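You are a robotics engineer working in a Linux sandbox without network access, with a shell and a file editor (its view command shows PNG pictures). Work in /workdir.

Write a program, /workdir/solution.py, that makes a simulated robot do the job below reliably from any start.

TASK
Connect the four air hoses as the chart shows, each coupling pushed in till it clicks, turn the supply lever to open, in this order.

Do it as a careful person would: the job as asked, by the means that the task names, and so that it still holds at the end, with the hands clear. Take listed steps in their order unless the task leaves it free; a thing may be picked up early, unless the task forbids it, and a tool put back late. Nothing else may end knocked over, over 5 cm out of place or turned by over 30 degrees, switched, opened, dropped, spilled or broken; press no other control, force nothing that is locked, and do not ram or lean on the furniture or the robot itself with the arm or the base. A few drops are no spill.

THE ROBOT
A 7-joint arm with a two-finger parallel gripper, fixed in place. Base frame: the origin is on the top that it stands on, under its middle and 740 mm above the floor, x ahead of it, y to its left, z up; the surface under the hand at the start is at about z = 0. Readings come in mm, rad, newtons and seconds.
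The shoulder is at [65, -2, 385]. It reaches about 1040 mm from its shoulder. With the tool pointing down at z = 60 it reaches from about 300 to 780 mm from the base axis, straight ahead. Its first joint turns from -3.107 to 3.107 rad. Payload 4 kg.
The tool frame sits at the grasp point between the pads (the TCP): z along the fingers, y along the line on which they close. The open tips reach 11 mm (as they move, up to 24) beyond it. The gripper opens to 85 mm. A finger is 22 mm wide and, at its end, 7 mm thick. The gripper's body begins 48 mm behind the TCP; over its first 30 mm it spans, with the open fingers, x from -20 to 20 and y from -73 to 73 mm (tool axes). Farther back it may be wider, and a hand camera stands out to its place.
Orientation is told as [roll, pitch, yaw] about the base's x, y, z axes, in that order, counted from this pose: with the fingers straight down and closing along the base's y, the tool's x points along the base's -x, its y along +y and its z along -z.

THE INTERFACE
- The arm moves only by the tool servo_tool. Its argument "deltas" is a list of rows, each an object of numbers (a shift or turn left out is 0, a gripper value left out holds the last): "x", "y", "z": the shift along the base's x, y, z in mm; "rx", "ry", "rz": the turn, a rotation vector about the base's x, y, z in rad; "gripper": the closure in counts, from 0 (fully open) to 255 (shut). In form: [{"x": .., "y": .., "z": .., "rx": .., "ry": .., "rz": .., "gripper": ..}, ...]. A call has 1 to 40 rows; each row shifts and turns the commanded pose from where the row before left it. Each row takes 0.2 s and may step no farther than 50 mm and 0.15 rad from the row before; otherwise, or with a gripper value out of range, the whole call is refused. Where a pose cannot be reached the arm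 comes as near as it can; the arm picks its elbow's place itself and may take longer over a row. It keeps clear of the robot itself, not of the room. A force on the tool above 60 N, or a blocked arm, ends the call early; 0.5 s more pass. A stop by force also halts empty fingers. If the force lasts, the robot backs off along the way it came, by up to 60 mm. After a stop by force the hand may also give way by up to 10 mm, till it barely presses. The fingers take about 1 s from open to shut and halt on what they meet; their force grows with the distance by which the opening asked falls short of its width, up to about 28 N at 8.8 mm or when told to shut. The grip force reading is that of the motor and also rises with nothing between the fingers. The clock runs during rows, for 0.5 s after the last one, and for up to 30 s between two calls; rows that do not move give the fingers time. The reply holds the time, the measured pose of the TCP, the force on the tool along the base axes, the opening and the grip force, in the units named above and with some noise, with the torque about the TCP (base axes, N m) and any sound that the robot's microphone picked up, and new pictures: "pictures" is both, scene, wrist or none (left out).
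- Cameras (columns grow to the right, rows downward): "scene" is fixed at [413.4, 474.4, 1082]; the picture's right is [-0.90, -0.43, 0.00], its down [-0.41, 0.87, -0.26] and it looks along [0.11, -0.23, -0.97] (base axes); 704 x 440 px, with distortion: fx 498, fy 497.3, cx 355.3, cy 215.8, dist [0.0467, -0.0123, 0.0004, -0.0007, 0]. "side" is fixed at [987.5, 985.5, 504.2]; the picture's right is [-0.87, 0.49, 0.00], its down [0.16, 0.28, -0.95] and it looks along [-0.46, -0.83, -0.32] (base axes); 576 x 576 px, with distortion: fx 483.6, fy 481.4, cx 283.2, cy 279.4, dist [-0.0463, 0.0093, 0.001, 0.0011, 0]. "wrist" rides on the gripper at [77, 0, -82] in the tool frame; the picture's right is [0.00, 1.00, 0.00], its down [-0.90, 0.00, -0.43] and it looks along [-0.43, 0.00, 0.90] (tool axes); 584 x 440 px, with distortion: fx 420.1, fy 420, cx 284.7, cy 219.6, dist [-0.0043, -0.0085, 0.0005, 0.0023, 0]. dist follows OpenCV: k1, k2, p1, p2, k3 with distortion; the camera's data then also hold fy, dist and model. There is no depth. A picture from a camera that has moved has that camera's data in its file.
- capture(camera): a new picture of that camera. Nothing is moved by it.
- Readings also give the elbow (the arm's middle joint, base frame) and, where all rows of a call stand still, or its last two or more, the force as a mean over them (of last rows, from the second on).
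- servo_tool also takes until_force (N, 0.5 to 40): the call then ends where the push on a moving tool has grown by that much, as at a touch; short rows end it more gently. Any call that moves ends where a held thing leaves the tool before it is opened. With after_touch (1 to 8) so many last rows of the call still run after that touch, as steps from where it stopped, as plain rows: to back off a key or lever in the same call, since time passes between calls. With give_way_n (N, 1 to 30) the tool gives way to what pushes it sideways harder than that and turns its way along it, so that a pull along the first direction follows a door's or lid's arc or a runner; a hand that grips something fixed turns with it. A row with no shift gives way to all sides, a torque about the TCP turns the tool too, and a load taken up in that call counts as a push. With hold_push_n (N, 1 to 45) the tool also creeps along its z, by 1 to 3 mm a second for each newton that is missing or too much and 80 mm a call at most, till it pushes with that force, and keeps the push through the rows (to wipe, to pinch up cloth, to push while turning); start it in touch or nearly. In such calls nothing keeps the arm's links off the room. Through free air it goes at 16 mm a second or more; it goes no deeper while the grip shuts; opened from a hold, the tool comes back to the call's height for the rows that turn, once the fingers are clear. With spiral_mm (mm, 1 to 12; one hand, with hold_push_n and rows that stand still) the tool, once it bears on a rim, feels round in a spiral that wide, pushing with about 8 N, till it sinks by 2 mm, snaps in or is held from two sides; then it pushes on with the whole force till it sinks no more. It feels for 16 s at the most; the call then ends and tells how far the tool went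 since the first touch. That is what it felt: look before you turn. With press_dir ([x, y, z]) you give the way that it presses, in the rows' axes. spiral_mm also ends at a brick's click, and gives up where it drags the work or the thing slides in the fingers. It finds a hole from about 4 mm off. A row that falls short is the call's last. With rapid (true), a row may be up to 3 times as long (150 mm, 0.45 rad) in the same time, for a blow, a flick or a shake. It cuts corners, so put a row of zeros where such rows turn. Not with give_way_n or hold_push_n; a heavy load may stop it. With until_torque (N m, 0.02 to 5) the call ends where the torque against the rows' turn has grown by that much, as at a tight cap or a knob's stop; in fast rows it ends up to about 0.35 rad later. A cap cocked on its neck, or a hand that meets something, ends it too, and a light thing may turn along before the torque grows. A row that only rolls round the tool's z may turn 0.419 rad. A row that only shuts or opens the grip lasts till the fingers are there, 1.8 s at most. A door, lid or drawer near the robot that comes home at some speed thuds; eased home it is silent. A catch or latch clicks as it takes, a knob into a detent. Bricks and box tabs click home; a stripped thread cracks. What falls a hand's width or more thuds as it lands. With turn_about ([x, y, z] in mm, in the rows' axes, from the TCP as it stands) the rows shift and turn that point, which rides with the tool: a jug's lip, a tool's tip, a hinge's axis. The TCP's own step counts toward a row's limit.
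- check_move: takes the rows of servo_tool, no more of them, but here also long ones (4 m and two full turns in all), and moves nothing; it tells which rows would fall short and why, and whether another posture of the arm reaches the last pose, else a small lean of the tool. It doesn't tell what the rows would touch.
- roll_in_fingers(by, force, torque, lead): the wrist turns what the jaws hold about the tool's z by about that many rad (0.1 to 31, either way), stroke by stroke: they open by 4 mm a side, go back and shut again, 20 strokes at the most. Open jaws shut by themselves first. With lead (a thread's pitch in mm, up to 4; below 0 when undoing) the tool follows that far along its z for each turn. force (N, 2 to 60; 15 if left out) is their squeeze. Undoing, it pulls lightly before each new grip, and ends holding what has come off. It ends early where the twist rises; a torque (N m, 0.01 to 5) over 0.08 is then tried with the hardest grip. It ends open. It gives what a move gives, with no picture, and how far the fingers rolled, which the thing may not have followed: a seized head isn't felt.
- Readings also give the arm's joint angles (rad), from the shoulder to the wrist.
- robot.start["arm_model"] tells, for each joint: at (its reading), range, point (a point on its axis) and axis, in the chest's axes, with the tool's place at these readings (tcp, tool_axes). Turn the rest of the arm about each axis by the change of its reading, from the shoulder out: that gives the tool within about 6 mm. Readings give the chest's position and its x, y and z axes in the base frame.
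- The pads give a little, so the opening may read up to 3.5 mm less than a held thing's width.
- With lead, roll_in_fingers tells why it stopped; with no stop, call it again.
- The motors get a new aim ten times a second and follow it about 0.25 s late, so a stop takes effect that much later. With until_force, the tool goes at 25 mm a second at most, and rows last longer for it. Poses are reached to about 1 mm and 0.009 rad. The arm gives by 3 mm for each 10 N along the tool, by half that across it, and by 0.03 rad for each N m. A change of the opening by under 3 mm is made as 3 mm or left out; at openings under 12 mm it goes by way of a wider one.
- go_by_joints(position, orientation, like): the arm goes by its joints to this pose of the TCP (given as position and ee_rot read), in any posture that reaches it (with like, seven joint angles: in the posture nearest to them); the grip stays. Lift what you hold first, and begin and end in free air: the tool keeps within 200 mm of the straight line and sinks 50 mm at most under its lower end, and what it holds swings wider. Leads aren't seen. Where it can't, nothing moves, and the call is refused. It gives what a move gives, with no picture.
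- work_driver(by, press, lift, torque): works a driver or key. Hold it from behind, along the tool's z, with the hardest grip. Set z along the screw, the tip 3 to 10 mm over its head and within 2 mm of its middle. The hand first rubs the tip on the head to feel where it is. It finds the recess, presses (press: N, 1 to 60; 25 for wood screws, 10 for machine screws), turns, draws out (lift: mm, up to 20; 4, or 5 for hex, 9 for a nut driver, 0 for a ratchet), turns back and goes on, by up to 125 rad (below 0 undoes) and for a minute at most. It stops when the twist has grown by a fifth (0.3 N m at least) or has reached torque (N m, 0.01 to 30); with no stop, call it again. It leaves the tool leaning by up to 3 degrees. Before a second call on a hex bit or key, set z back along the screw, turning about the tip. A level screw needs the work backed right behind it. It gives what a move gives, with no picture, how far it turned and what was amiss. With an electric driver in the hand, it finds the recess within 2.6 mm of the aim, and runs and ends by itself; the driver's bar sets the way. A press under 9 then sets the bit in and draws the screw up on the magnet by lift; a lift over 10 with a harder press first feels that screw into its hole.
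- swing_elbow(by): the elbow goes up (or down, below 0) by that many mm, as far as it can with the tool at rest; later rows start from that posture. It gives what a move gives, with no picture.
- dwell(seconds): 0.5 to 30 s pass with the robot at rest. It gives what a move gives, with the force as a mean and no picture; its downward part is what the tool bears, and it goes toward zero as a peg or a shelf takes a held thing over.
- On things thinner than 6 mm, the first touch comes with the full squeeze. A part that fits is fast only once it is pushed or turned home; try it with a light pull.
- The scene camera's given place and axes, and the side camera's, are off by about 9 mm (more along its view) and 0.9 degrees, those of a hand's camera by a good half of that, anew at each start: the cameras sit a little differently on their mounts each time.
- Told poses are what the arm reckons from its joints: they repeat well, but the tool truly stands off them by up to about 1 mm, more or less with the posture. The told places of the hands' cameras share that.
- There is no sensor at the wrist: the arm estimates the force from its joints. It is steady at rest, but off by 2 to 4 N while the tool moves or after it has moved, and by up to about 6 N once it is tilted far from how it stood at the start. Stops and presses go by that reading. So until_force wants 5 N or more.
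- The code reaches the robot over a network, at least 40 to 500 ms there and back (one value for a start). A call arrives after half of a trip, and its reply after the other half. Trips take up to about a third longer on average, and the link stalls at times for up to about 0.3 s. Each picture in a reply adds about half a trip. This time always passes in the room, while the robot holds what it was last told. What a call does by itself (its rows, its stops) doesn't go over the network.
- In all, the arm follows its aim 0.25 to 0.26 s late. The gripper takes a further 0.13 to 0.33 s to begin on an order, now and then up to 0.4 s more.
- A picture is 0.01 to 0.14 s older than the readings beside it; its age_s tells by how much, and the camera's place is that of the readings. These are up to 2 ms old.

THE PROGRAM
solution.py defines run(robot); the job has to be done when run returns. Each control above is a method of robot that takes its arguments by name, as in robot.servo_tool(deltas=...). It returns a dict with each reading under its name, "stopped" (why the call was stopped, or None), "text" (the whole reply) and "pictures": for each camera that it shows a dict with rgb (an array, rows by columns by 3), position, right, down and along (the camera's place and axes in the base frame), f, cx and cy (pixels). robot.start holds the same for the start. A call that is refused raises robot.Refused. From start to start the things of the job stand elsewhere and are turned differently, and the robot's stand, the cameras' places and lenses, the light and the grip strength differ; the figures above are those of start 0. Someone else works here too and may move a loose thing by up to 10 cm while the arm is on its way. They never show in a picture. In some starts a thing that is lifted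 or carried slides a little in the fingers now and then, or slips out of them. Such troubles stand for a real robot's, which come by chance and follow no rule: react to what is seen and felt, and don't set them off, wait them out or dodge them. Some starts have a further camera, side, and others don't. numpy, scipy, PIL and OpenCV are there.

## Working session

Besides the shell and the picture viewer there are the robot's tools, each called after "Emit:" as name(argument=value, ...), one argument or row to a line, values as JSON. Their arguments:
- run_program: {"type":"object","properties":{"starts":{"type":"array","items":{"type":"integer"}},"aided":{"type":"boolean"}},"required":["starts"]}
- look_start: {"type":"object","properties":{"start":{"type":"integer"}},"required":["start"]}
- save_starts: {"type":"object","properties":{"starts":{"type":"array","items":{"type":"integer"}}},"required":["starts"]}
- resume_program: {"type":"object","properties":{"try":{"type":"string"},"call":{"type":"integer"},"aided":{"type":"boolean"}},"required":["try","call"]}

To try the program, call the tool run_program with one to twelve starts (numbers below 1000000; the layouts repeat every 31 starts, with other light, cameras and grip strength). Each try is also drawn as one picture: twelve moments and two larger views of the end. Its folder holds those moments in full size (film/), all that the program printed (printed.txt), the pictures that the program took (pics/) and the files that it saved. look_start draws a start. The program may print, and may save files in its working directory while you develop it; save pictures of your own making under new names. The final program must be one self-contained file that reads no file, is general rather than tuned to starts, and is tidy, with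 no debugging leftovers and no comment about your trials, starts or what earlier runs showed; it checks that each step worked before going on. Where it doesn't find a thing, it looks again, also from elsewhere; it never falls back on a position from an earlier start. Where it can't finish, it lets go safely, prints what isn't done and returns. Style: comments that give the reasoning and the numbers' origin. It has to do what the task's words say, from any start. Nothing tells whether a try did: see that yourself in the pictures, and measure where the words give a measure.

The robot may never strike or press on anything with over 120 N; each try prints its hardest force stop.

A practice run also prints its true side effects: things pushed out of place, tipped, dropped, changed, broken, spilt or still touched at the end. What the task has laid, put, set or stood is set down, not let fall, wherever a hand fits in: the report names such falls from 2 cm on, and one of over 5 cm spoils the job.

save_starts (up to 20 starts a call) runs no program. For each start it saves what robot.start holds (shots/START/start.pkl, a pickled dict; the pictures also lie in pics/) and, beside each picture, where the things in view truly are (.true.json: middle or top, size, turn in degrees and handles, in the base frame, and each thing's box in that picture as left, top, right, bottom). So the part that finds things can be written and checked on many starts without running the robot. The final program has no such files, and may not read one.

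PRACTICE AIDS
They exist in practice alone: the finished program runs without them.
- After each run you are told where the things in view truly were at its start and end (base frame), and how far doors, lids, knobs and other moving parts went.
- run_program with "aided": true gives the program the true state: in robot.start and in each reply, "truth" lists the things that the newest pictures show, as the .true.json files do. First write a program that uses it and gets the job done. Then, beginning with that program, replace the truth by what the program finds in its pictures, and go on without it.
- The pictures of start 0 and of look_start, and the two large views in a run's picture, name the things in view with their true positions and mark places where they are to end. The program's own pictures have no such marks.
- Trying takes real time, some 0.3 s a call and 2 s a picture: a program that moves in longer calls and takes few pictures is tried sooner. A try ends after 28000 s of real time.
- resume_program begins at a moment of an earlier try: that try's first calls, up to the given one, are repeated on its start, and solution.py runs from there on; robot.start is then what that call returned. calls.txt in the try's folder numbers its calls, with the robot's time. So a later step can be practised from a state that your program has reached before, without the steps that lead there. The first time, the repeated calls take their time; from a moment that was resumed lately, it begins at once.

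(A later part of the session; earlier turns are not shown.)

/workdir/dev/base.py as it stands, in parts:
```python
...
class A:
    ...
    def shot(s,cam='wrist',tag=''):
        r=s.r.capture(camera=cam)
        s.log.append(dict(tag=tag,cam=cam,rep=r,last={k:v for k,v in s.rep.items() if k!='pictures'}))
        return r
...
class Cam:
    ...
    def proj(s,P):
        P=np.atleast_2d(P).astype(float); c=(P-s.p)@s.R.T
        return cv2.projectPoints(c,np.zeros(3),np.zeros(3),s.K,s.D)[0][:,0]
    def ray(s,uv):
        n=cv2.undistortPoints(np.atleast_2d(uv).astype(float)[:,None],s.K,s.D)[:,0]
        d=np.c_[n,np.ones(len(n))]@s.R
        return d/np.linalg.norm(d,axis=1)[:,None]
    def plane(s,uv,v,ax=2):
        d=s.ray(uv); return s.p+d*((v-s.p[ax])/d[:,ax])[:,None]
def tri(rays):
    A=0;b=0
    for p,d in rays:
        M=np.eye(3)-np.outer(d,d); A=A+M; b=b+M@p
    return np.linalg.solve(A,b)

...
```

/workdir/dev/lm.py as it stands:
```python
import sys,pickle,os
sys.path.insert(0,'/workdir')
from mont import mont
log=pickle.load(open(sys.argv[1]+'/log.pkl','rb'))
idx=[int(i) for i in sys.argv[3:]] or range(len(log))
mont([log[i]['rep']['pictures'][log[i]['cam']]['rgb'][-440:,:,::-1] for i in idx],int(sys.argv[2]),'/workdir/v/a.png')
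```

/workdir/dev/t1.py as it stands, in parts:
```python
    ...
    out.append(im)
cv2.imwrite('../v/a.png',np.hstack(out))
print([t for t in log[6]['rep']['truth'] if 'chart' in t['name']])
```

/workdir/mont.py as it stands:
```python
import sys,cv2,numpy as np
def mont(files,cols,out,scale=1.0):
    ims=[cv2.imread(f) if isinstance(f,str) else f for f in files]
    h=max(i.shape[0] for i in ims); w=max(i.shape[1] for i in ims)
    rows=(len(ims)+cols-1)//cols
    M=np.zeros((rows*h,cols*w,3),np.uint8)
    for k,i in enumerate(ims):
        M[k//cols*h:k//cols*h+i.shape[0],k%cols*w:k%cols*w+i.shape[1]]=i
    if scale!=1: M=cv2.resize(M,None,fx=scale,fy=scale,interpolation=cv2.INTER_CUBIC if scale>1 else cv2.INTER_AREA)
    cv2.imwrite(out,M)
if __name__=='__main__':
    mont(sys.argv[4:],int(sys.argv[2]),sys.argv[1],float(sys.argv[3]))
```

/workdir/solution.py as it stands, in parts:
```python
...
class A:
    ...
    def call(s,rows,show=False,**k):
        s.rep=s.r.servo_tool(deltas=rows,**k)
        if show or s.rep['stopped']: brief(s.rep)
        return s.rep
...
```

Emit:
resume_program(
  try="005_start0",
  call=5,
  aided=true,
)

```text
start 0: the program ran to its end; ended at 59 s after 38 calls; force stops 0; side effects: hose black a is still touched; picture: runs/008_start0/film.png
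truly, at the start (base frame, mm): blue air hose middle [549.0, 205.0, 3.0]; blue hose coupling middle [761.0, 194.0, 7.0], turned -93.0 degrees; blue hose coupling middle [337.0, 220.0, 7.0], turned -93.0 degrees; black air hose middle [428.0, 171.0, 3.0]; black hose coupling middle [640.0, 169.0, 7.0], turned -90.0 degrees; black hose coupling middle [215.0, 168.0, 7.0], turned -90.0 degrees; red air hose middle [511.0, 327.0, 3.0]; red hose coupling middle [724.0, 328.0, 7.0], turned -90.0 degrees; red hose coupling middle [299.0, 330.0, 7.0], turned -90.0 degrees; yellow air hose middle [459.0, 245.0, 3.0]; yellow hose coupling middle [672.0, 237.0, 7.0], turned -92.0 degrees; yellow hose coupling middle [247.0, 250.0, 7.0], turned -92.0 degrees; supply lever middle [421.0, 70.0, 108.0], turned to 0.0 degrees (shut 0.0, open 90.0)
truly, at the end (base frame, mm): blue air hose middle [549.0, 206.0, 3.0]; blue hose coupling middle [761.0, 194.0, 7.0], turned -93.0 degrees; blue hose coupling middle [337.0, 220.0, 7.0], turned -93.0 degrees; black air hose middle [522.0, 208.0, 15.0]; black hose coupling middle [670.0, 123.0, 40.0], turned -179.0 degrees; black hose coupling middle [318.0, 186.0, 7.0], turned -77.0 degrees; red air hose middle [511.0, 327.0, 3.0]; red hose coupling middle [724.0, 328.0, 7.0], turned -90.0 degrees; red hose coupling middle [299.0, 330.0, 7.0], turned -90.0 degrees; yellow air hose middle [459.0, 245.0, 3.0]; yellow hose coupling middle [672.0, 237.0, 7.0], turned -92.0 degrees; yellow hose coupling middle [247.0, 250.0, 7.0], turned -92.0 degrees; supply lever middle [421.0, 70.0, 108.0], turned to 0.0 degrees (shut 0.0, open 90.0); piping chart middle [827.0, -14.0, 133.0], turned -165.0 degrees
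truly, parts that move: supply lever turns from 0 (shut) to 90 (open) degrees: 0 at the start, 0 to 0 on the way, 0 at the end
 F [-0.1, 8.2, -0.1] T [0.08, 0.49, -0.12] w 14.7 27.1  
31.6 [669.5, 138.9, 61.1] [0.002, 0.511, 1.58] F [0.2, 10.1, 0.1] T [0.13, 0.45, -0.12] w 14.7 27.4  
32.9 [669.3, 138.3, 61.2] [0.002, 0.506, 1.583] F [0.6, 12.3, -0.9] T [0.17, 0.41, -0.13] w 14.7 27.9  
34.2 [669.5, 137.9, 61.3] [0.003, 0.504, 1.585] F [-0.5, 14.2, -0.5] T [0.2, 0.48, -0.2] w 14.7 27.6  
35.5 [669.7, 137.5, 61.6] [0.004, 0.501, 1.586] F [-0.1, 16.4, -0.8] T [0.21, 0.54, -0.18] w 14.7 28.0  
36.7 [669.7, 136.8, 61.8] [0.004, 0.497, 1.588] F [-0.9, 19.1, -1.4] T [0.22, 0.42, -0.08] w 14.7 27.9  
38.0 [669.7, 131.7, 61.6] [0.003, 0.501, 1.585] F [1.4, 16.3, -1.2] T [0.14, 0.7, -0.16] w 14.7 28.2  {'heard': 'snap'}
39.3 [669.7, 131.7, 61.6] [0.002, 0.499, 1.586] F [1.2, 17.9, -0.5] T [0.14, 0.71, -0.16] w 14.7 28.2  
40.6 [669.7, 131.3, 61.5] [0.003, 0.496, 1.59] F [0.2, 20.9, -0.1] T [0.28, 0.68, -0.21] w 15.2 27.8  
41.9 [669.6, 131.2, 61.6] [0.004, 0.494, 1.592] F [0.7, 23.2, -0.4] T [0.33, 0.68, -0.25] w 15.2 27.9  
    [([670.0, 119.0, 40.0], 179.0, 90), ([316.0, 186.0, 7.0], -77.0, 90)]
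43.5 [669.7, 131.3, 61.6] [0.003, 0.494, 1.59] F [0.4, 20.9, -0.4] T [0.31, 0.69, -0.23] w 15.2 27.9  
44.7 [669.7, 131.3, 61.5] [0.002, 0.499, 1.586] F [1.3, 17.6, -0.2] T [0.26, 0.72, -0.2] w 14.7 27.8  
46.0 [669.7, 131.4, 61.4] [0.002, 0.501, 1.584] F [1.0, 15.0, 0.1] T [0.27, 0.69, -0.17] w 14.7 27.6  
47.3 [669.8, 131.4, 61.4] [0.002, 0.505, 1.583] F [1.0, 12.7, 0.4] T [0.21, 0.69, -0.16] w 14.7 28.0  
48.6 [669.8, 131.5, 61.3] [0.004, 0.508, 1.581] F [1.2, 10.6, 0.5] T [0.16, 0.68, -0.16] w 14.7 27.8  
49.8 [669.8, 131.6, 61.3] [0.004, 0.513, 1.58] F [1.7, 7.5, 0.3] T [0.08, 0.63, -0.15] w 14.7 27.8  
51.1 [669.8, 131.7, 61.2] [0.003, 0.517, 1.578] F [0.8, 5.4, 0.8] T [0.02, 0.59, -0.13] w 14.7 27.7  
52.4 [669.9, 131.8, 61.1] [0.004, 0.52, 1.574] F [0.7, 2.9, 0.1] T [-0.06, 0.57, -0.14] w 14.7 28.0  
53.7 [670.2, 132.0, 60.7] [0.003, 0.524, 1.572] F [0.4, -0.4, 0.1] T [-0.15, 0.53, -0.17] w 14.7 27.8  
55.0 [670.2, 132.1, 60.6] [0.004, 0.529, 1.569] F [1.6, -4.2, -1.9] T [-0.22, 0.48, -0.12] w 14.7 27.9  
56.2 [670.3, 132.2, 60.5] [0.003, 0.532, 1.569] F [1.5, -6.7, -2.0] T [-0.27, 0.53, -0.14] w 14.7 27.4  
57.5 [670.4, 133.3, 60.8] [0.004, 0.534, 1.567] F [1.8, -7.7, -1.4] T [-0.32, 0.53, -0.23] w 14.7 27.5  
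58.8 [670.5, 135.8, 60.7] [0.004, 0.534, 1.566] F [0.7, -8.6, -0.8] T [-0.09, 0.31, -0.07] w 14.7 27.6  
    [([670.0, 123.0, 40.0], -179.0, 91), ([318.0, 186.0, 7.0], -77.0, 90)]
```

```bash
cd /workdir; D=$(ls -d runs/* | tail -1); head -22 $D/printed.txt; rm v/a.png; python3 dev/lm.py $D 3
```

```text
13.7 [626.1, 169.4, 27.6] [0.007, 0.524, -3.142] F [1.7, 0.9, 2.2] T [0.17, 0.4, 0.06] w 31.5 0.0  
15.2 [626.0, 169.3, 27.5] [0.007, 0.524, -3.142] F [1.8, 1.0, 2.1] T [0.13, 0.41, 0.06] w 14.7 27.6  
21.1 [670.0, 151.1, 61.6] [0.001, 0.523, 1.573] F [2.5, 0.4, -0.1] T [0.03, 0.35, -0.27] w 14.7 28.0  
    [([670.0, 137.0, 41.0], -179.0, 90), ([314.0, 185.0, 7.0], -77.0, 90)]
22.6 [670.0, 148.9, 61.7] [0.001, 0.523, 1.573] F [2.5, 1.6, 1.6] T [0.05, 0.54, -0.25] w 14.7 27.9  
23.9 [670.1, 146.4, 61.5] [0.001, 0.523, 1.573] F [2.4, 0.4, 0.6] T [0.1, 0.5, -0.14] w 14.7 28.0  
25.2 [669.6, 144.9, 60.8] [0.003, 0.52, 1.573] F [0.4, 3.1, 0.8] T [0.05, 0.53, -0.1] w 14.7 27.7  
26.4 [669.5, 143.5, 60.9] [0.003, 0.519, 1.576] F [0.4, 6.1, -0.5] T [-0.17, 0.61, -0.11] w 14.7 28.1  
27.7 [669.6, 142.9, 61.1] [0.005, 0.517, 1.576] F [-2.0, 8.4, -0.1] T [-0.18, 0.53, -0.08] w 14.7 27.3  
29.0 [669.4, 141.8, 61.2] [0.004, 0.513, 1.578] F [-0.7, 9.6, -0.2] T [-0.03, 0.62, -0.13] w 14.7 28.4  
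30.3 [669.6, 139.2, 61.0] [0.004, 0.513, 1.578] F [-0.1, 8.2, -0.1] T [0.08, 0.49, -0.12] w 14.7 27.1  
31.6 [669.5, 138.9, 61.1] [0.002, 0.511, 1.58] F [0.2, 10.1, 0.1] T [0.13, 0.45, -0.12] w 14.7 27.4  
32.9 [669.3, 138.3, 61.2] [0.002, 0.506, 1.583] F [0.6, 12.3, -0.9] T [0.17, 0.41, -0.13] w 14.7 27.9  
34.2 [669.5, 137.9, 61.3] [0.003, 0.504, 1.585] F [-0.5, 14.2, -0.5] T [0.2, 0.48, -0.2] w 14.7 27.6  
35.5 [669.7, 137.5, 61.6] [0.004, 0.501, 1.586] F [-0.1, 16.4, -0.8] T [0.21, 0.54, -0.18] w 14.7 28.0  
36.7 [669.7, 136.8, 61.8] [0.004, 0.497, 1.588] F [-0.9, 19.1, -1.4] T [0.22, 0.42, -0.08] w 14.7 27.9  
38.0 [669.7, 131.7, 61.6] [0.003, 0.501, 1.585] F [1.4, 16.3, -1.2] T [0.14, 0.7, -0.16] w 14.7 28.2  {'heard': 'snap'}
39.3 [669.7, 131.7, 61.6] [0.002, 0.499, 1.586] F [1.2, 17.9, -0.5] T [0.14, 0.71, -0.16] w 14.7 28.2  
40.6 [669.7, 131.3, 61.5] [0.003, 0.496, 1.59] F [0.2, 20.9, -0.1] T [0.28, 0.68, -0.21] w 15.2 27.8  
41.9 [669.6, 131.2, 61.6] [0.004, 0.494, 1.592] F [0.7, 23.2, -0.4] T [0.33, 0.68, -0.25] w 15.2 27.9  
    [([670.0, 119.0, 40.0], 179.0, 90), ([316.0, 186.0, 7.0], -77.0, 90)]
43.5 [669.7, 131.3, 61.6] [0.003, 0.494, 1.59] F [0.4, 20.9, -0.4] T [0.31, 0.69, -0.23] w 15.2 27.9  
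```

View /workdir/v/a.png

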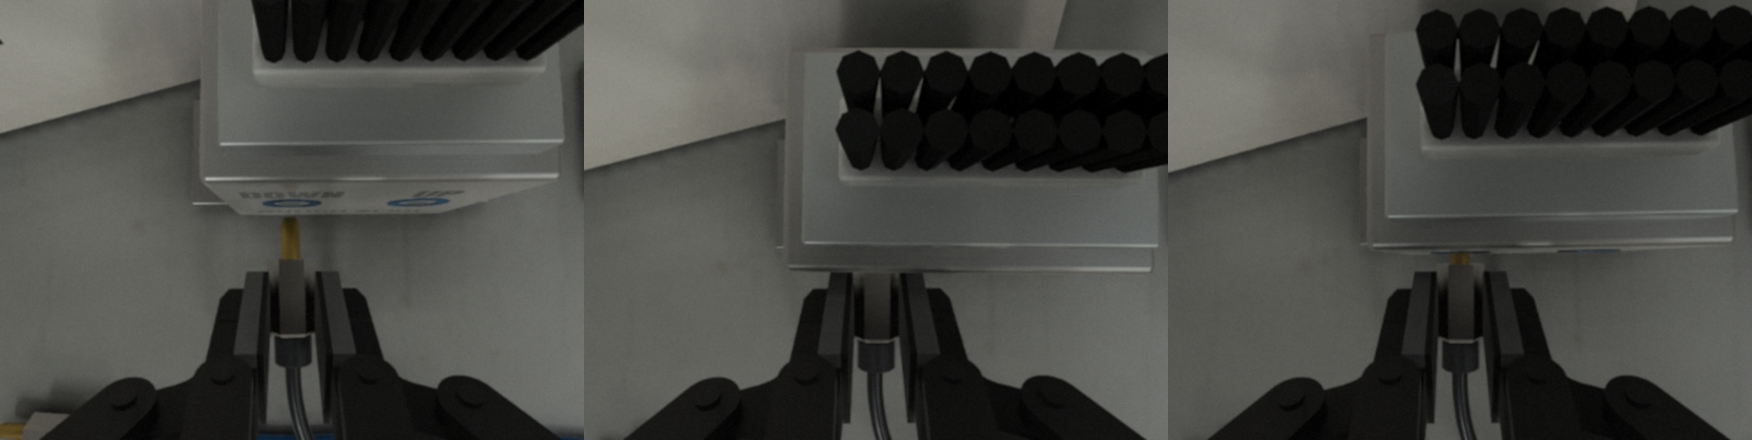

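```bash
cd /workdir/dev; cat > t2.py <<'E'
from base import *
def rect(c,o,ex,ey,w,h,s,tick=5):
    X,Y=np.meshgrid(np.arange(-w,w,1/s),np.arange(-h,h,1/s))
    P=np.array(o)+X.reshape(-1,1)*np.array(ex)+Y.reshape(-1,1)*np.array(ey)
    uv=c.proj(P).reshape(*X.shape,2).astype(np.float32)
    im=cv2.remap(c.rgb,uv[...,0],uv[...,1],cv2.INTER_CUBIC)[...,::-1].copy()
    im=cv2.convertScaleAbs(im,alpha=1.5)
    for x in range(-w//tick*tick,w,tick):
        u=int((x+w)*s); cv2.line(im,(u,0),(u,12),(0,255,0)); cv2.putText(im,str(x),(u-10,24),0,.35,(0,255,0))
    for y in range(-h//tick*tick,h,tick):
        u=int((y+h)*s); cv2.line(im,(0,u),(12,u),(0,255,0)); cv2.putText(im,str(y),(14,u+4),0,.35,(0,255,0))
    for x in range(-w//tick*tick,w,tick):
        for y in range(-h//tick*tick,h,tick): cv2.circle(im,(int((x+w)*s),int((y+h)*s)),0,(0,255,0))
    return im
if __name__=='__main__':
  L=lambda n:[Cam(l['rep']['pictures'][l['cam']]) for l in pickle.load(open(f'../runs/{n}_start0/log.pkl','rb'))]
  a=L('003'); b=L('008')
  r1=np.hstack([rect(a[2],[215,168,6.5],[-1,0,0],[0,-1,0],32,14,12),rect(b[0],[670,137,41],[0,-1,0],[-1,0,0],32,14,12)])
  r2=np.hstack([rect(a[5],[400,70,112],[1,0,0],[0,-1,0],128,56,3,10),rect(a[1],[400,70,70],[1,0,0],[0,0,-1],128,56,3,10)])
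  r3=np.hstack([rect(a[2],[250,85,70],[1,0,0],[0,0,-1],128,70,3,10),rect(a[3],[650,85,70],[1,0,0],[0,0,-1],128,70,3,10)])
  cv2.imwrite('../v/a.png',np.vstack([r1,r2,r3]))
  S=pickle.load(open('../shots/0/start.pkl','rb'))['pictures']; sc=Cam(S['scene']); sd=Cam(S['side'])
  for u,v in [((539,290),(441,296)),((604,142),(352,260)),((634,302),(477,277))]:
    print(tri([(sc.p,sc.ray(u)[0]),(sd.p,sd.ray(v)[0])]))
  print(sc.plane([(8,260),(360,438),(165,28),(600,145)],0))
  print(sd.plane([(40,414),(415,310)],0))
  print(a[5].plane([(290,415)],0))
E
python3 t2.py
```

```text
[132.51145058 224.3421139   98.12342343]
[ 118.89588263 -134.91637389   93.74391162]
[-40.13749743 176.02207389 104.91507699]
[[1170.78569761  620.97596995    0.        ]
 [ 332.2158674   624.47409171    0.        ]
 [1165.40412995  -21.20662701    0.        ]
 [  96.60111949 -181.48072988    0.        ]]
[[1009.38753347  130.2252361     0.        ]
 [  67.75098469   89.82624909    0.        ]]
[[ 425.32367864 -167.08825293    0.        ]]
```

View /workdir/v/a.png

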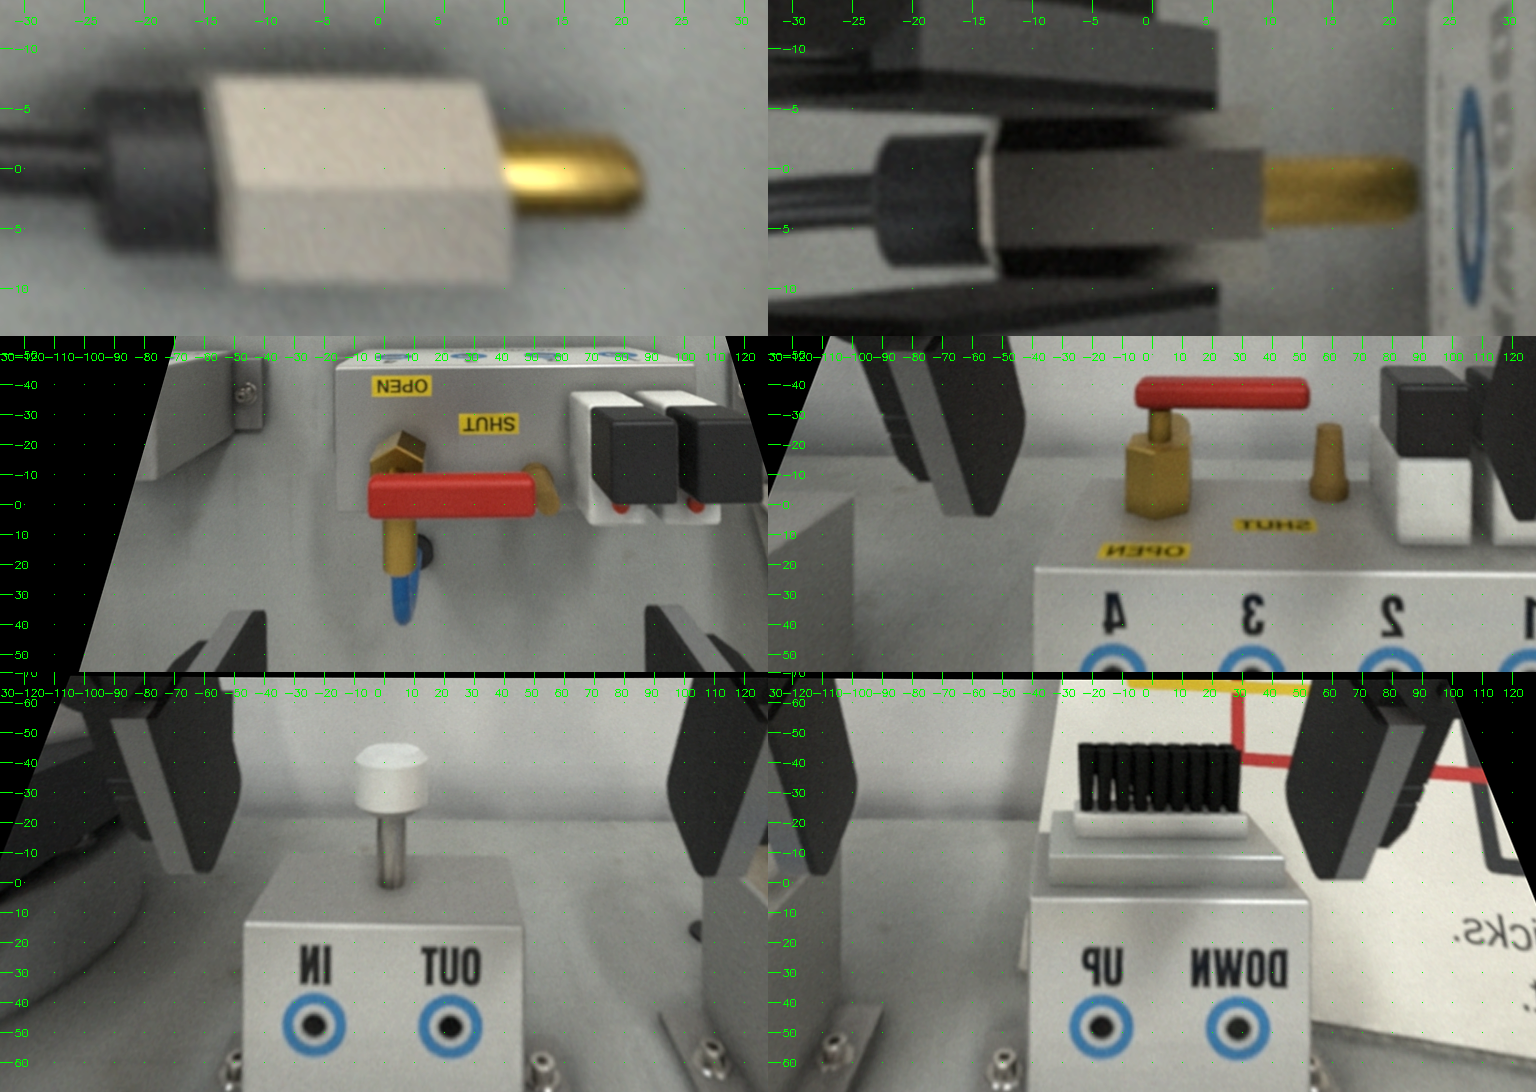

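```bash
mkdir -p /workdir/src; cd /workdir/src; cat > a_head.py <<'E'
"""Pipe four air hoses as the chart shows, then open the supply lever.

Lengths are in mm and angles in rad, in the base frame. A pose is the array
[x, y, z, heading, lean, tilt] of the TCP, see tool_axes().
"""
import itertools

import cv2
import numpy as np
from scipy import ndimage, optimize
from scipy.sparse import csgraph
from scipy.spatial import cKDTree
from scipy.spatial.distance import cdist
from scipy.spatial.transform import Rotation

DEG = np.pi / 180
UP = np.array([0.0, 0.0, 1.0])
COLOURS = ("blue", "red", "yellow", "black")

# Sizes of the equipment, measured in hand-camera pictures.
PORT_Z = 40.0          # height of all ports over the table
RING_RADIUS = 9.2      # outer edge of the blue ring round a port
# Ports from left to right, facing them, counted from the valve block's middle.
# This only tells where to look: each port is then measured.
PORT_ROW = np.array([-220.0, -180.0, -57.0, -19.0, 19.0, 57.0, 180.0, 220.0])
BLOCKS = (slice(0, 2), slice(2, 6), slice(6, 8))

# Arm: from its model, the shoulder and the way from the wrist to the TCP. Upper
# arm and forearm span 243 to 735 mm; the margins keep the elbow off its ends.
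SHOULDER = np.array([60.0, 0.0, 385.0])
WRIST_TO_TCP = 309.5
SPAN = (285.0, 705.0)


class GiveUp(Exception):
    """The job cannot be carried on."""


# ---------------------------------------------------------------- geometry

def unit(v):
    return v / np.linalg.norm(v, axis=-1, keepdims=True)


def wrap(angle):
    return (angle + np.pi) % (2 * np.pi) - np.pi


def level(heading):
    """The level unit vector of a heading."""
    return np.array([np.cos(heading), np.sin(heading), 0.0])


def heading_of(v):
    return np.arctan2(v[1], v[0])


def tool_axes(pose):
    """Tool axes as columns. The hand camera stands out toward `heading`; `tilt` turns
    the fingers away from that side, and `lean` rolls the hand about the heading."""
    return Rotation.from_euler("ZXY", pose[3:]).as_matrix() * [1, -1, -1]


def wrist_of(pose):
    """The wrist's place, from the shoulder."""
    return pose[:3] - WRIST_TO_TCP * tool_axes(pose)[:, 2] - SHOULDER


def within_reach(pose):
    """The pose, shifted on the level as far as the arm's span asks for."""
    wrist = wrist_of(pose)
    near, far = np.sqrt(np.maximum(np.square(SPAN) - wrist[2] ** 2, SPAN[0] ** 2))
    radius = np.hypot(*wrist[:2])
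    shift = wrist[:2] * (np.clip(radius, near, far) / radius - 1)
    return shifted(pose, np.r_[shift, 0])


def shifted(pose, shift):
    return pose + np.r_[shift, 0, 0, 0]


def viewing_pose(target, heading, elevation, distance):
    """Puts the hand camera at this bearing from the target. The target then lies 16
    degrees off the tool's z: the middle of the part of the picture above the fingers."""
    pose = np.array([0, 0, 0, heading, 0, 74 * DEG - elevation])
    eye = target + distance * (np.cos(elevation) * level(heading) + np.sin(elevation) * UP)
    return within_reach(shifted(pose, eye - tool_axes(pose) @ [77, 0, -82]))

E
cat > b_view.py <<'E'

# ---------------------------------------------------------------- pictures

class View:
    """A picture with its camera. `mount` is the camera's error on its mount: a shift
    and a rotation vector, both in the camera's axes."""

    def __init__(self, picture, mount):
        self.rgb = np.asarray(picture["rgb"], np.float32)
        self.matrix = np.array([[picture["f"], 0, picture["cx"]],
                                [0, picture.get("fy", picture["f"]), picture["cy"]],
                                [0, 0, 1.0]])
        self.dist = np.array(picture.get("dist", np.zeros(5)), float)
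        self.told_eye = np.array(picture["position"], float)
        self.told_axes = Rotation.from_matrix(
            np.column_stack([picture["right"], picture["down"], picture["along"]]))
        self.remount(mount)

    def remount(self, mount):
        self.eye = self.told_eye + self.told_axes.apply(mount[:3])
        self.axes = (self.told_axes * Rotation.from_rotvec(mount[3:])).as_matrix()

    def pixels(self, points):
        """Where points (..., 3) show. Those far outside the view land at -1000."""
        local = (np.asarray(points, float) - self.eye) @ self.axes
        depth = np.maximum(local[..., 2], 1e-3)
        x, y = local[..., 0] / depth, local[..., 1] / depth
        k1, k2, p1, p2, k3 = self.dist
        r2 = x * x + y * y
        gain = 1 + r2 * (k1 + r2 * (k2 + r2 * k3))
        bent = np.stack([x * gain + 2 * p1 * x * y + p2 * (r2 + 2 * x * x),
                         y * gain + 2 * p2 * x * y + p1 * (r2 + 2 * y * y)], -1)
        pixels = bent * np.diag(self.matrix)[:2] + self.matrix[:2, 2]
        return np.where(r2[..., None] < 2, pixels, -1000.0)

    def rays(self, pixels):
        flat = cv2.undistortPoints(np.asarray(pixels, float).reshape(-1, 1, 2),
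                                   self.matrix, self.dist)[:, 0]
        return unit(np.c_[flat, np.ones(len(flat))] @ self.axes.T)

    def at_height(self, pixels, z):
        rays = self.rays(pixels)
        return self.eye + rays * ((z - self.eye[2]) / rays[:, 2:])

    def sample(self, image, points):
        """The image's values at a grid of points (rows, columns, 3); 0 outside it."""
        return cv2.remap(image, self.pixels(points).astype(np.float32), None, cv2.INTER_LINEAR)

    def balanced(self):
        """The picture with the grey that fills most of it (table, blocks) scaled to 1,
        which takes out the camera's brightness and colour cast."""
        flat = self.rgb[::4, ::4].reshape(-1, 3)
        light = flat.sum(1)
        return self.rgb / np.median(flat[light >= np.percentile(light, 25)], axis=0)


def blueness(rgb):
    """0 on any grey, about 1 on the blue of the rings and of the hose."""
    return (rgb[..., 2] - rgb[..., 0]) / (rgb.mean(-1) + 0.15)

E
cat > c_arm.py <<'E'

# ---------------------------------------------------------------- the arm

class Arm:
    """Moves by poses. servo_tool counts from the last commanded pose, kept in `aim`."""

    def __init__(self, robot):
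        self.robot = robot
        self.reply = robot.start
        self.mount = np.zeros(6)
        self.aim = self.pose

    @property
    def pose(self):
        """The measured pose. Its heading is unwound as the last joint is, which stands
        near 0 when the camera points away from the shoulder."""
        turn = Rotation.from_euler("xyz", self.reply["ee_rot"]) * Rotation.from_euler("z", np.pi)
        pose = np.r_[self.reply["position"], turn.as_euler("ZXY")]
        wound = heading_of(wrist_of(pose)) + self.reply["joint angles"][6]
        pose[3] = wound + wrap(pose[3] - wound)
        return pose

    @property
    def force(self):
        return np.array(self.reply["wrist_force"])

    @property
    def width(self):
        return self.reply["gripper_width"]

    @staticmethod
    def unwound(pose):
        """The same pose with the heading that the last joint (+-175 degrees) can take."""
        outward = heading_of(wrist_of(pose))
        return np.r_[pose[:3], outward + wrap(pose[3] - outward), pose[4:]]

    @staticmethod
    def rows(poses):
        """The rows that lead from each pose to the next."""
        poses = np.asarray(poses)
        turns = Rotation.from_euler("ZXY", poses[:, 3:])
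        steps = np.c_[np.diff(poses[:, :3], axis=0), (turns[1:] * turns[:-1].inv()).as_rotvec()]
        return [dict(zip(("x", "y", "z", "rx", "ry", "rz"), map(float, step))) for step in steps]

    @staticmethod
    def track(corners, pace=1.0):
        """Poses along straight legs, a row apart: at most 48 mm and 0.14 rad, times `pace`."""
        poses = [corners[0]]
        for start, end in zip(corners, corners[1:]):
            leg = end - start
            rows = max(np.linalg.norm(leg[:3]) / 48, np.abs(leg[3:]).sum() / 0.14) / pace
            poses.extend(np.linspace(start, end, int(rows) + 2)[1:])
        return poses

    def send(self, rows, **options):
        """One call. False if it ended early or fell short, which also resets the aim."""
        self.reply = self.robot.servo_tool(deltas=rows, **options)
        if self.reply["stopped"] or "out of reach" in self.reply["text"]:
            self.aim = self.pose
            return False
        return True

    def move(self, *corners, pace=1.0, opening=None, rest=0, **options):
        """Goes through the poses, then stands for `rest` rows. False if it fell short."""
        rows = self.rows(self.track([self.aim, *corners], pace)) + [{"x": 0.0}] * rest
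        if opening is not None:
            rows[0] = dict(rows[0], gripper=self.counts(opening))
        self.aim = corners[-1]
        return all(self.send(rows[i:i + 40], **options) for i in range(0, len(rows), 40))

    @staticmethod
    def counts(opening):
        """The closure for an opening, from the gripper's own readings."""
        return round(float(np.interp(opening, [0, 17.3, 31.5, 53.1, 85], [255, 200, 160, 100, 0])))

    def grip(self, opening):
        self.send([{"gripper": self.counts(opening)}])

    def can_follow(self, corners):
        """Whether the arm, from its present posture, gets through all these poses."""
        text = self.robot.check_move(deltas=self.rows(self.track([self.aim, *corners], 8)))["text"]
        return text

    def look(self):
        return View(self.robot.capture(camera="wrist")["pictures"]["wrist"], self.mount)

    def straighten(self, pose):
        """Goes to a pose in free air with the elbow up and the wrist unwound."""
        pose = self.unwound(pose)
        outward = heading_of(wrist_of(pose))
        turn = Rotation.from_euler("ZXY", pose[3:]) * Rotation.from_euler("z", np.pi)
        try:
            self.reply = self.robot.go_by_joints(
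                position=pose[:3].tolist(), orientation=turn.as_euler("xyz").tolist(),
                like=[float(outward), 0.4, 0.0, 1.5, 0.0, 1.2, float(pose[3] - outward)])
            self.send([{"x": 0.0}])
            self.aim = self.pose
        except self.robot.Refused:
            self.move(pose, rest=2)

E
cat > d_ports.py <<'E'

# ---------------------------------------------------------------- the ports

def find_port_row(view):
    """The eight ports, roughly, from the valve block's four blue rings; else None."""
    mask = (blueness(cv2.GaussianBlur(view.balanced(), (0, 0), 0.8)) > 0.2).astype(np.uint8)
    mask = cv2.morphologyEx(mask, cv2.MORPH_CLOSE, np.ones((5, 5), np.uint8))
    _, _, stats, middles = cv2.connectedComponentsWithStats(mask)
    spots = []
    for (_, _, wide, high, area), middle in zip(stats[1:], middles[1:]):
        spot = view.at_height(middle, PORT_Z)[0]
        size = max(wide, high) * ((spot - view.eye) @ view.axes[:, 2]) / view.matrix[0, 0]
        if area > 20 and 1.3 * RING_RADIUS < size < 3 * RING_RADIUS:
            spots.append(spot)
    for first, last in itertools.permutations(spots, 2):
        right = unit(last - first)
        row = (first + last) / 2 + np.outer(PORT_ROW, right)
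        facing = np.cross(right, UP) @ (view.eye - first) > 0
        if facing and cdist(row[BLOCKS[1]], spots).min(1).max() < 4:
            return row
    return None


def ring_pixel(view, blue, port, right):
    """The pixel of the middle of the ring near `port`, or None unless it shows whole.
    The ring is measured in the plane of the block's face, where it is a circle."""
    steps = np.arange(-26, 26.1, 0.5)
    across, up = np.meshgrid(steps, steps)
    patch = view.sample(blue, port + across[..., None] * right + up[..., None] * UP)
    radius = np.hypot(across, up)[28:-28, 28:-28]
    ring = ((radius < RING_RADIUS) & (radius > 0.62 * RING_RADIUS)).astype(np.float32)
    _, likeness, _, best = cv2.minMaxLoc(cv2.matchTemplate(patch, ring, cv2.TM_CCOEFF_NORMED))
    if likeness < 0.6:
        return None
    middle = port + (best[0] / 2 - 14) * right + (best[1] / 2 - 14) * UP
    angles = np.arange(48) * np.pi / 24
    spokes = np.outer(np.cos(angles), right) + np.outer(np.sin(angles), UP)
    radii = RING_RADIUS + np.linspace(-1.8, 2.4, 29)
    basis = np.c_[np.cos(angles), np.sin(angles), np.ones(48)]
    for _ in range(3):
        profiles = view.sample(blue, middle + spokes[:, None] * radii[:, None])
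        fall = np.maximum(-np.diff(profiles, axis=1), 0) ** 2 + 1e-12
        edges = fall @ (radii[1:] + radii[:-1]) / 2 / fall.sum(1)
        circle = np.linalg.lstsq(basis, edges, rcond=None)[0]
        middle = middle + circle[0] * right + circle[1] * UP
    return view.pixels(middle) if np.std(edges - basis @ circle) < 0.35 else None


def adjust_ports(views, ports):
    """Ports and camera mount that best explain the rings in all views, and the number
    of sightings of each port. The mount is off by some 5 mm and half a degree, too much
    for a 7 mm hole; views from different sides tell that error from the ports' places."""
    right = unit(ports[-1] - ports[0])
    sightings = []
    for view in views:
        blue = blueness(view.balanced())
        found = {i: ring_pixel(view, blue, port, right) for i, port in enumerate(ports)}
        found = {i: pixel for i, pixel in found.items() if pixel is not None}
        if found:
            sightings.append((view, list(found), np.array(list(found.values()))))

    def misfit(values):
        mount, places, slack = values[:6], values[6:30].reshape(8, 3), values[30:].reshape(-1, 3)
        terms = [mount[:3] / 4, mount[3:] / (0.5 * DEG), (places - ports).ravel() / 50,
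                 (places[:, 2] - PORT_Z) / 0.7,
                 slack.ravel() / 0.4]  # the arm stands up to 1 mm off its told pose
        for (view, seen, pixels), off in zip(sightings, slack):
            view.remount(mount)
            terms.append((view.pixels(places[seen] + off) - pixels).ravel() / 0.3)
        return np.concatenate(terms)

    start = np.r_[np.zeros(6), ports.ravel(), np.zeros(3 * len(sightings))]
    best = optimize.least_squares(misfit, start, loss="soft_l1", f_scale=2, x_scale="jac").x
    counts = np.bincount([i for _, seen, _ in sightings for i in seen], minlength=8)
    return best[6:30].reshape(8, 3), best[:6], counts

E
cat > ../dev/hook.py <<'E'

# ======== development hook ========
import pickle as _pk, time as _tm, traceback as _tb
class _Rec:
    def __init__(s,r): s._r=r; s.start=r.start; s.Refused=r.Refused; s.log=[]; s.n=0; s.last=r.start
    def __getattr__(s,name):
        f=getattr(s._r,name)
        def g(**k):
            r=f(**k); s.n+=1
            e={a:b for a,b in r.items() if a!='pictures'}
            e['pictures']={c:{a:(b if a!='rgb' else cv2.imencode('.png',np.asarray(b))[1]) for a,b in p.items()} for c,p in (r.get('pictures') or {}).items()}
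            import sys
            fr=sys._getframe(1); st=[]
            while fr and len(st)<6: st.append(fr.f_code.co_name); fr=fr.f_back
            s.log.append(dict(n=s.n,name=name,args=k,rep=e,stack=st))
            if 'position' in r: s.last=r
            return r
        return g
_run=run
def run(robot):
    global _R
    _R=_Rec(robot); t=_tm.time(); c=_tm.process_time()
    try: _run(_R)
    except Exception: print(_tb.format_exc())
    finally: _pk.dump(_R.log,open('log.pkl','wb'))
    print('real',round(_tm.time()-t),'cpu',round(_tm.process_time()-c))
E
cat > ../dev/e6.py <<'E'
def run(robot):
    np.set_printoptions(precision=2,suppress=True,linewidth=200)
    a=Arm(robot)
    a.straighten(viewing_pose(np.array([500,60,40.]),90*DEG,55*DEG,480))
    print(a.reply['joint angles'],a.reply['time_s'])
    v=a.look(); P=find_port_row(v); views=[v]
    right=unit(P[-1]-P[0]); out=np.cross(right,UP); h=heading_of(out)
    for b,dh,el,d in [(2,-35,50,210),(2,0,54,200),(1,45,45,230),(1,0,35,220),(1,-45,50,230),(0,0,54,200),(0,50,45,230)]:
        ok=a.move(a.unwound(viewing_pose(P[BLOCKS[b]].mean(0),h+dh*DEG,el*DEG,d)),rest=2)
        if not ok: print('short',b,dh,a.reply['text'][-250:])
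        views.append(a.look())
    P,a.mount,cnt=adjust_ports(views,P)
    print(P.T,a.mount[:3],a.mount[3:]/DEG,cnt)
    mid=P[2:6].mean(0)*[1,1,0]
    a.move(a.unwound(viewing_pose(mid-370*right-110*out+150*UP,h+35*DEG,40*DEG,450)),rest=2); a.look()
    for u in (-170,170):
        ok=a.move(a.unwound(viewing_pose(mid+u*right+190*out,h,85*DEG,500)),rest=2); a.look()
        if not ok: print('short',u,a.reply['text'][-250:])
    if 0:
      print(a.can_follow([shifted(a.aim,[0,0,-100])])); print(a.can_follow([shifted(a.aim,[800,0,-100])]))
    robot.check_move(deltas=[{'z':-100}]);robot.check_move(deltas=[{'x':800}]);robot.check_move(deltas=[{'rz':2},{'rz':2}])
E
cat a_head.py b_view.py c_arm.py d_ports.py ../dev/e6.py ../dev/hook.py > ../solution.py; cd ..; python3 -c "
from solution import *
import pickle
np.set_printoptions(precision=2,suppress=True,linewidth=200)
V=[View(l['rep']['pictures']['wrist'],np.zeros(6)) for l in pickle.load(open('runs/003_start0/log.pkl','rb'))][:8]
P=find_port_row(V[0]); print(P.T); P,m,c=adjust_ports(V,P); print(P.T,m[:3],m[3:]/DEG,c)
"
```

```text
[[672.3  632.3  509.31 471.31 433.31 395.32 272.33 232.33]
 [113.28 112.79 111.28 110.81 110.35 109.88 108.37 107.88]
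 [ 40.    40.    40.    40.    40.    40.    40.    40.  ]]
[[669.05 629.4  506.81 469.   430.95 392.88 268.45 229.05]
 [111.29 111.22 109.85 109.12 110.18 108.95 114.57 111.5 ]
 [ 40.28  40.21  39.19  38.81  39.37  38.48  42.06  40.  ]] [-2.05 -0.36 -0.28] [-0.    0.05  0.61] [3 3 5 5 3 4 4 1]
```

Emit:
run_program(
  starts=[10,12,13,6],
  aided=true,
)

```text
start 10: the program ran to its end; ended at 32 s after 26 calls; force stops 0; side effects: none; picture: runs/009_start10/film.png
truly, at the start (base frame, mm): blue air hose middle [522.0, 230.0, 3.0]; blue hose coupling middle [726.0, 288.0, 7.0], turned -74.0 degrees; blue hose coupling middle [317.0, 172.0, 7.0], turned -69.0 degrees; black air hose middle [739.0, 151.0, 3.0]; black hose coupling middle [941.0, 86.0, 7.0], turned -107.0 degrees; black hose coupling middle [537.0, 217.0, 7.0], turned -106.0 degrees; red air hose middle [554.0, 357.0, 3.0]; red hose coupling middle [765.0, 376.0, 7.0], turned -85.0 degrees; red hose coupling middle [342.0, 341.0, 7.0], turned -85.0 degrees; yellow air hose middle [595.0, 163.0, 4.0]; yellow hose coupling middle [808.0, 166.0, 7.0], turned -89.0 degrees; yellow hose coupling middle [384.0, 182.0, 8.0], turned 73.0 degrees; supply lever middle [571.0, 70.0, 108.0], turned to 0.0 degrees (shut 0.0, open 90.0)
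truly, at the end (base frame, mm): blue air hose middle [522.0, 230.0, 3.0]; blue hose coupling middle [726.0, 288.0, 7.0], turned -74.0 degrees; blue hose coupling middle [317.0, 172.0, 7.0], turned -69.0 degrees; black air hose middle [739.0, 151.0, 3.0]; black hose coupling middle [941.0, 86.0, 7.0], turned -107.0 degrees; black hose coupling middle [537.0, 217.0, 7.0], turned -106.0 degrees; red air hose middle [554.0, 357.0, 3.0]; red hose coupling middle [765.0, 376.0, 7.0], turned -85.0 degrees; red hose coupling middle [342.0, 341.0, 7.0], turned -85.0 degrees; yellow air hose middle [595.0, 163.0, 4.0]; yellow hose coupling middle [808.0, 166.0, 7.0], turned -89.0 degrees; yellow hose coupling middle [384.0, 182.0, 8.0], turned 73.0 degrees; supply lever middle [571.0, 70.0, 108.0], turned to 0.0 degrees (shut 0.0, open 90.0)
truly, parts that move: supply lever turns from 0 (shut) to 90 (open) degrees: 0 at the start, 0 to 0 on the way, 0 at the end
[0.838, 0.63, 0.365, 1.133, 0.077, 1.58, 1.045] 4.8
[[821.28 781.11 657.67 619.65 581.92 543.76 420.84 380.71]
 [109.62 109.66 109.69 109.79 109.45 109.7  109.48 109.38]
 [ 39.89  40.    40.15  40.28  39.62  40.16  40.05  39.93]] [ 0.42 -5.97  4.66] [-0.36 -0.92 -0.2 ] [2 2 5 5 5 4 3 3]
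short -170  can: row 3 (row 3: joint 4 at its end (1 is at the shoulder); short by 3.0 mm and 0.017 rad)
joints allow a turn about the tool's z of: [4.712, -1.222]
chest position: [0.1, 0.2, 384.8]
chest axes: [[1.0, 0.0, 0.0], [0.0, 1.0, 0.0], [0.0, 0.0, 1.0]]
real 35 cpu 1

start 12: the program ran to its end; ended at 39 s after 26 calls; force stops 0; side effects: none; picture: runs/009_start12/film.png
truly, at the start (base frame, mm): blue air hose middle [399.0, 207.0, 3.0]; blue hose coupling middle [611.0, 186.0, 7.0], turned -96.0 degrees; blue hose coupling middle [188.0, 231.0, 7.0], turned -96.0 degrees; black air hose middle [569.0, 103.0, 3.0]; black hose coupling middle [781.0, 98.0, 7.0], turned -91.0 degrees; black hose coupling middle [356.0, 104.0, 7.0], turned -91.0 degrees; red air hose middle [438.0, 273.0, 3.0]; red hose coupling middle [647.0, 237.0, 7.0], turned -100.0 degrees; red hose coupling middle [229.0, 312.0, 7.0], turned -100.0 degrees; yellow air hose middle [570.0, 49.0, 3.0]; yellow hose coupling middle [782.0, 50.0, 7.0], turned -89.0 degrees; yellow hose coupling middle [357.0, 43.0, 7.0], turned -89.0 degrees; supply lever middle [471.0, -30.0, 108.0], turned to 0.0 degrees (shut 0.0, open 90.0)
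truly, at the end (base frame, mm): blue air hose middle [399.0, 207.0, 3.0]; blue hose coupling middle [611.0, 186.0, 7.0], turned -96.0 degrees; blue hose coupling middle [188.0, 231.0, 7.0], turned -96.0 degrees; black air hose middle [569.0, 103.0, 3.0]; black hose coupling middle [781.0, 98.0, 7.0], turned -91.0 degrees; black hose coupling middle [356.0, 104.0, 7.0], turned -91.0 degrees; red air hose middle [438.0, 273.0, 3.0]; red hose coupling middle [647.0, 237.0, 7.0], turned -100.0 degrees; red hose coupling middle [229.0, 312.0, 7.0], turned -100.0 degrees; yellow air hose middle [570.0, 49.0, 3.0]; yellow hose coupling middle [782.0, 50.0, 7.0], turned -89.0 degrees; yellow hose coupling middle [357.0, 43.0, 7.0], turned -89.0 degrees; supply lever middle [471.0, -30.0, 108.0], turned to 0.0 degrees (shut 0.0, open 90.0)
truly, parts that move: supply lever turns from 0 (shut) to 90 (open) degrees: 0 at the start, 0 to 0 on the way, 0 at the end
[0.826, 0.623, 0.339, 1.138, 0.091, 1.574, 1.035] 5.7
[[719.61 681.91 554.67 517.78 480.7  443.57 321.62 282.47]
 [  9.27   7.26  12.01  11.07  10.56  10.01   9.67   9.31]
 [ 39.83  37.43  41.1   40.58  40.35  40.04  40.06  39.89]] [-2.87 -0.69  3.21] [-0.35  1.24  0.15] [3 3 5 4 4 5 3 3]
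real 40 cpu 1

start 13: the program ran to its end; ended at 33 s after 26 calls; force stops 0; side effects: none; picture: runs/009_start13/film.png
truly, at the start (base frame, mm): blue air hose middle [490.0, 280.0, 5.0]; blue hose coupling middle [701.0, 294.0, 7.0], turned -89.0 degrees; blue hose coupling middle [285.0, 232.0, 7.0], turned -68.0 degrees; black air hose middle [402.0, 165.0, 3.0]; black hose coupling middle [612.0, 197.0, 7.0], turned -81.0 degrees; black hose coupling middle [192.0, 130.0, 7.0], turned -81.0 degrees; red air hose middle [363.0, 373.0, 3.0]; red hose coupling middle [575.0, 382.0, 7.0], turned -88.0 degrees; red hose coupling middle [150.0, 367.0, 7.0], turned -88.0 degrees; yellow air hose middle [333.0, 280.0, 3.0]; yellow hose coupling middle [543.0, 246.0, 7.0], turned -98.0 degrees; yellow hose coupling middle [123.0, 309.0, 7.0], turned -96.0 degrees; supply lever middle [371.0, 70.0, 108.0], turned to 0.0 degrees (shut 0.0, open 90.0)
truly, at the end (base frame, mm): blue air hose middle [490.0, 280.0, 5.0]; blue hose coupling middle [701.0, 294.0, 7.0], turned -89.0 degrees; blue hose coupling middle [285.0, 232.0, 7.0], turned -68.0 degrees; black air hose middle [402.0, 165.0, 3.0]; black hose coupling middle [612.0, 197.0, 7.0], turned -81.0 degrees; black hose coupling middle [192.0, 130.0, 7.0], turned -81.0 degrees; red air hose middle [363.0, 373.0, 3.0]; red hose coupling middle [575.0, 382.0, 7.0], turned -88.0 degrees; red hose coupling middle [150.0, 367.0, 7.0], turned -88.0 degrees; yellow air hose middle [333.0, 280.0, 3.0]; yellow hose coupling middle [543.0, 246.0, 7.0], turned -98.0 degrees; yellow hose coupling middle [123.0, 309.0, 7.0], turned -96.0 degrees; supply lever middle [371.0, 70.0, 108.0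], turned to 0.0 degrees (shut 0.0, open 90.0)
truly, parts that move: supply lever turns from 0 (shut) to 90 (open) degrees: 0 at the start, 0 to 0 on the way, 0 at the end
[0.817, 0.621, 0.325, 1.138, 0.096, 1.574, 1.028] 5.8
[[621.75 582.7  458.11 420.26 382.27 344.27 221.41 179.85]
 [111.51 110.14 111.09 110.65 110.37 110.11 102.51 105.08]
 [ 39.85  38.07  42.21  41.76  41.69  41.65  29.75  33.7 ]] [1.17 1.25 2.62] [ 0.65  0.55 -0.72] [3 3 5 4 4 4 4 3]
real 36 cpu 1

start 6: the program ran to its end; ended at 39 s after 26 calls; force stops 0; side effects: none; picture: runs/009_start6/film.png
truly, at the start (base frame, mm): blue air hose middle [368.0, 150.0, 5.0]; blue hose coupling middle [579.0, 161.0, 7.0], turned -83.0 degrees; blue hose coupling middle [156.0, 164.0, 7.0], turned -96.0 degrees; black air hose middle [416.0, 25.0, 3.0]; black hose coupling middle [629.0, 18.0, 7.0], turned -91.0 degrees; black hose coupling middle [204.0, 28.0, 7.0], turned -91.0 degrees; red air hose middle [555.0, 121.0, 5.0]; red hose coupling middle [764.0, 88.0, 7.0], turned -96.0 degrees; red hose coupling middle [347.0, 164.0, 7.0], turned -99.0 degrees; yellow air hose middle [567.0, 106.0, 3.0]; yellow hose coupling middle [773.0, 158.0, 7.0], turned -75.0 degrees; yellow hose coupling middle [359.0, 64.0, 7.0], turned -83.0 degrees; supply lever middle [471.0, -80.0, 108.0], turned to 0.0 degrees (shut 0.0, open 90.0)
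truly, at the end (base frame, mm): blue air hose middle [368.0, 150.0, 5.0]; blue hose coupling middle [579.0, 161.0, 7.0], turned -83.0 degrees; blue hose coupling middle [156.0, 164.0, 7.0], turned -96.0 degrees; black air hose middle [416.0, 25.0, 3.0]; black hose coupling middle [629.0, 18.0, 7.0], turned -91.0 degrees; black hose coupling middle [204.0, 28.0, 7.0], turned -91.0 degrees; red air hose middle [555.0, 121.0, 5.0]; red hose coupling middle [764.0, 88.0, 7.0], turned -96.0 degrees; red hose coupling middle [347.0, 164.0, 7.0], turned -99.0 degrees; yellow air hose middle [567.0, 106.0, 3.0]; yellow hose coupling middle [773.0, 158.0, 7.0], turned -75.0 degrees; yellow hose coupling middle [359.0, 64.0, 7.0], turned -83.0 degrees; supply lever middle [471.0, -80.0, 108.0], turned to 0.0 degrees (shut 0.0, open 90.0)
truly, parts that move: supply lever turns from 0 (shut) to 90 (open) degrees: 0 at the start, 0 to 0 on the way, 0 at the end
[0.81, 0.625, 0.305, 1.134, 0.112, 1.58, 1.021] 11.4
[[719.33 680.42 555.35 517.91 480.38 442.8  320.43 280.99]
 [-38.99 -39.71 -38.87 -39.05 -39.12 -39.29 -38.62 -38.68]
 [ 40.12  39.05  40.76  40.27  40.12  39.83  40.06  39.83]] [-2.92 -0.19 12.85] [-0.11  0.32  0.02] [3 4 5 4 4 5 3 3]
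real 40 cpu 1
```

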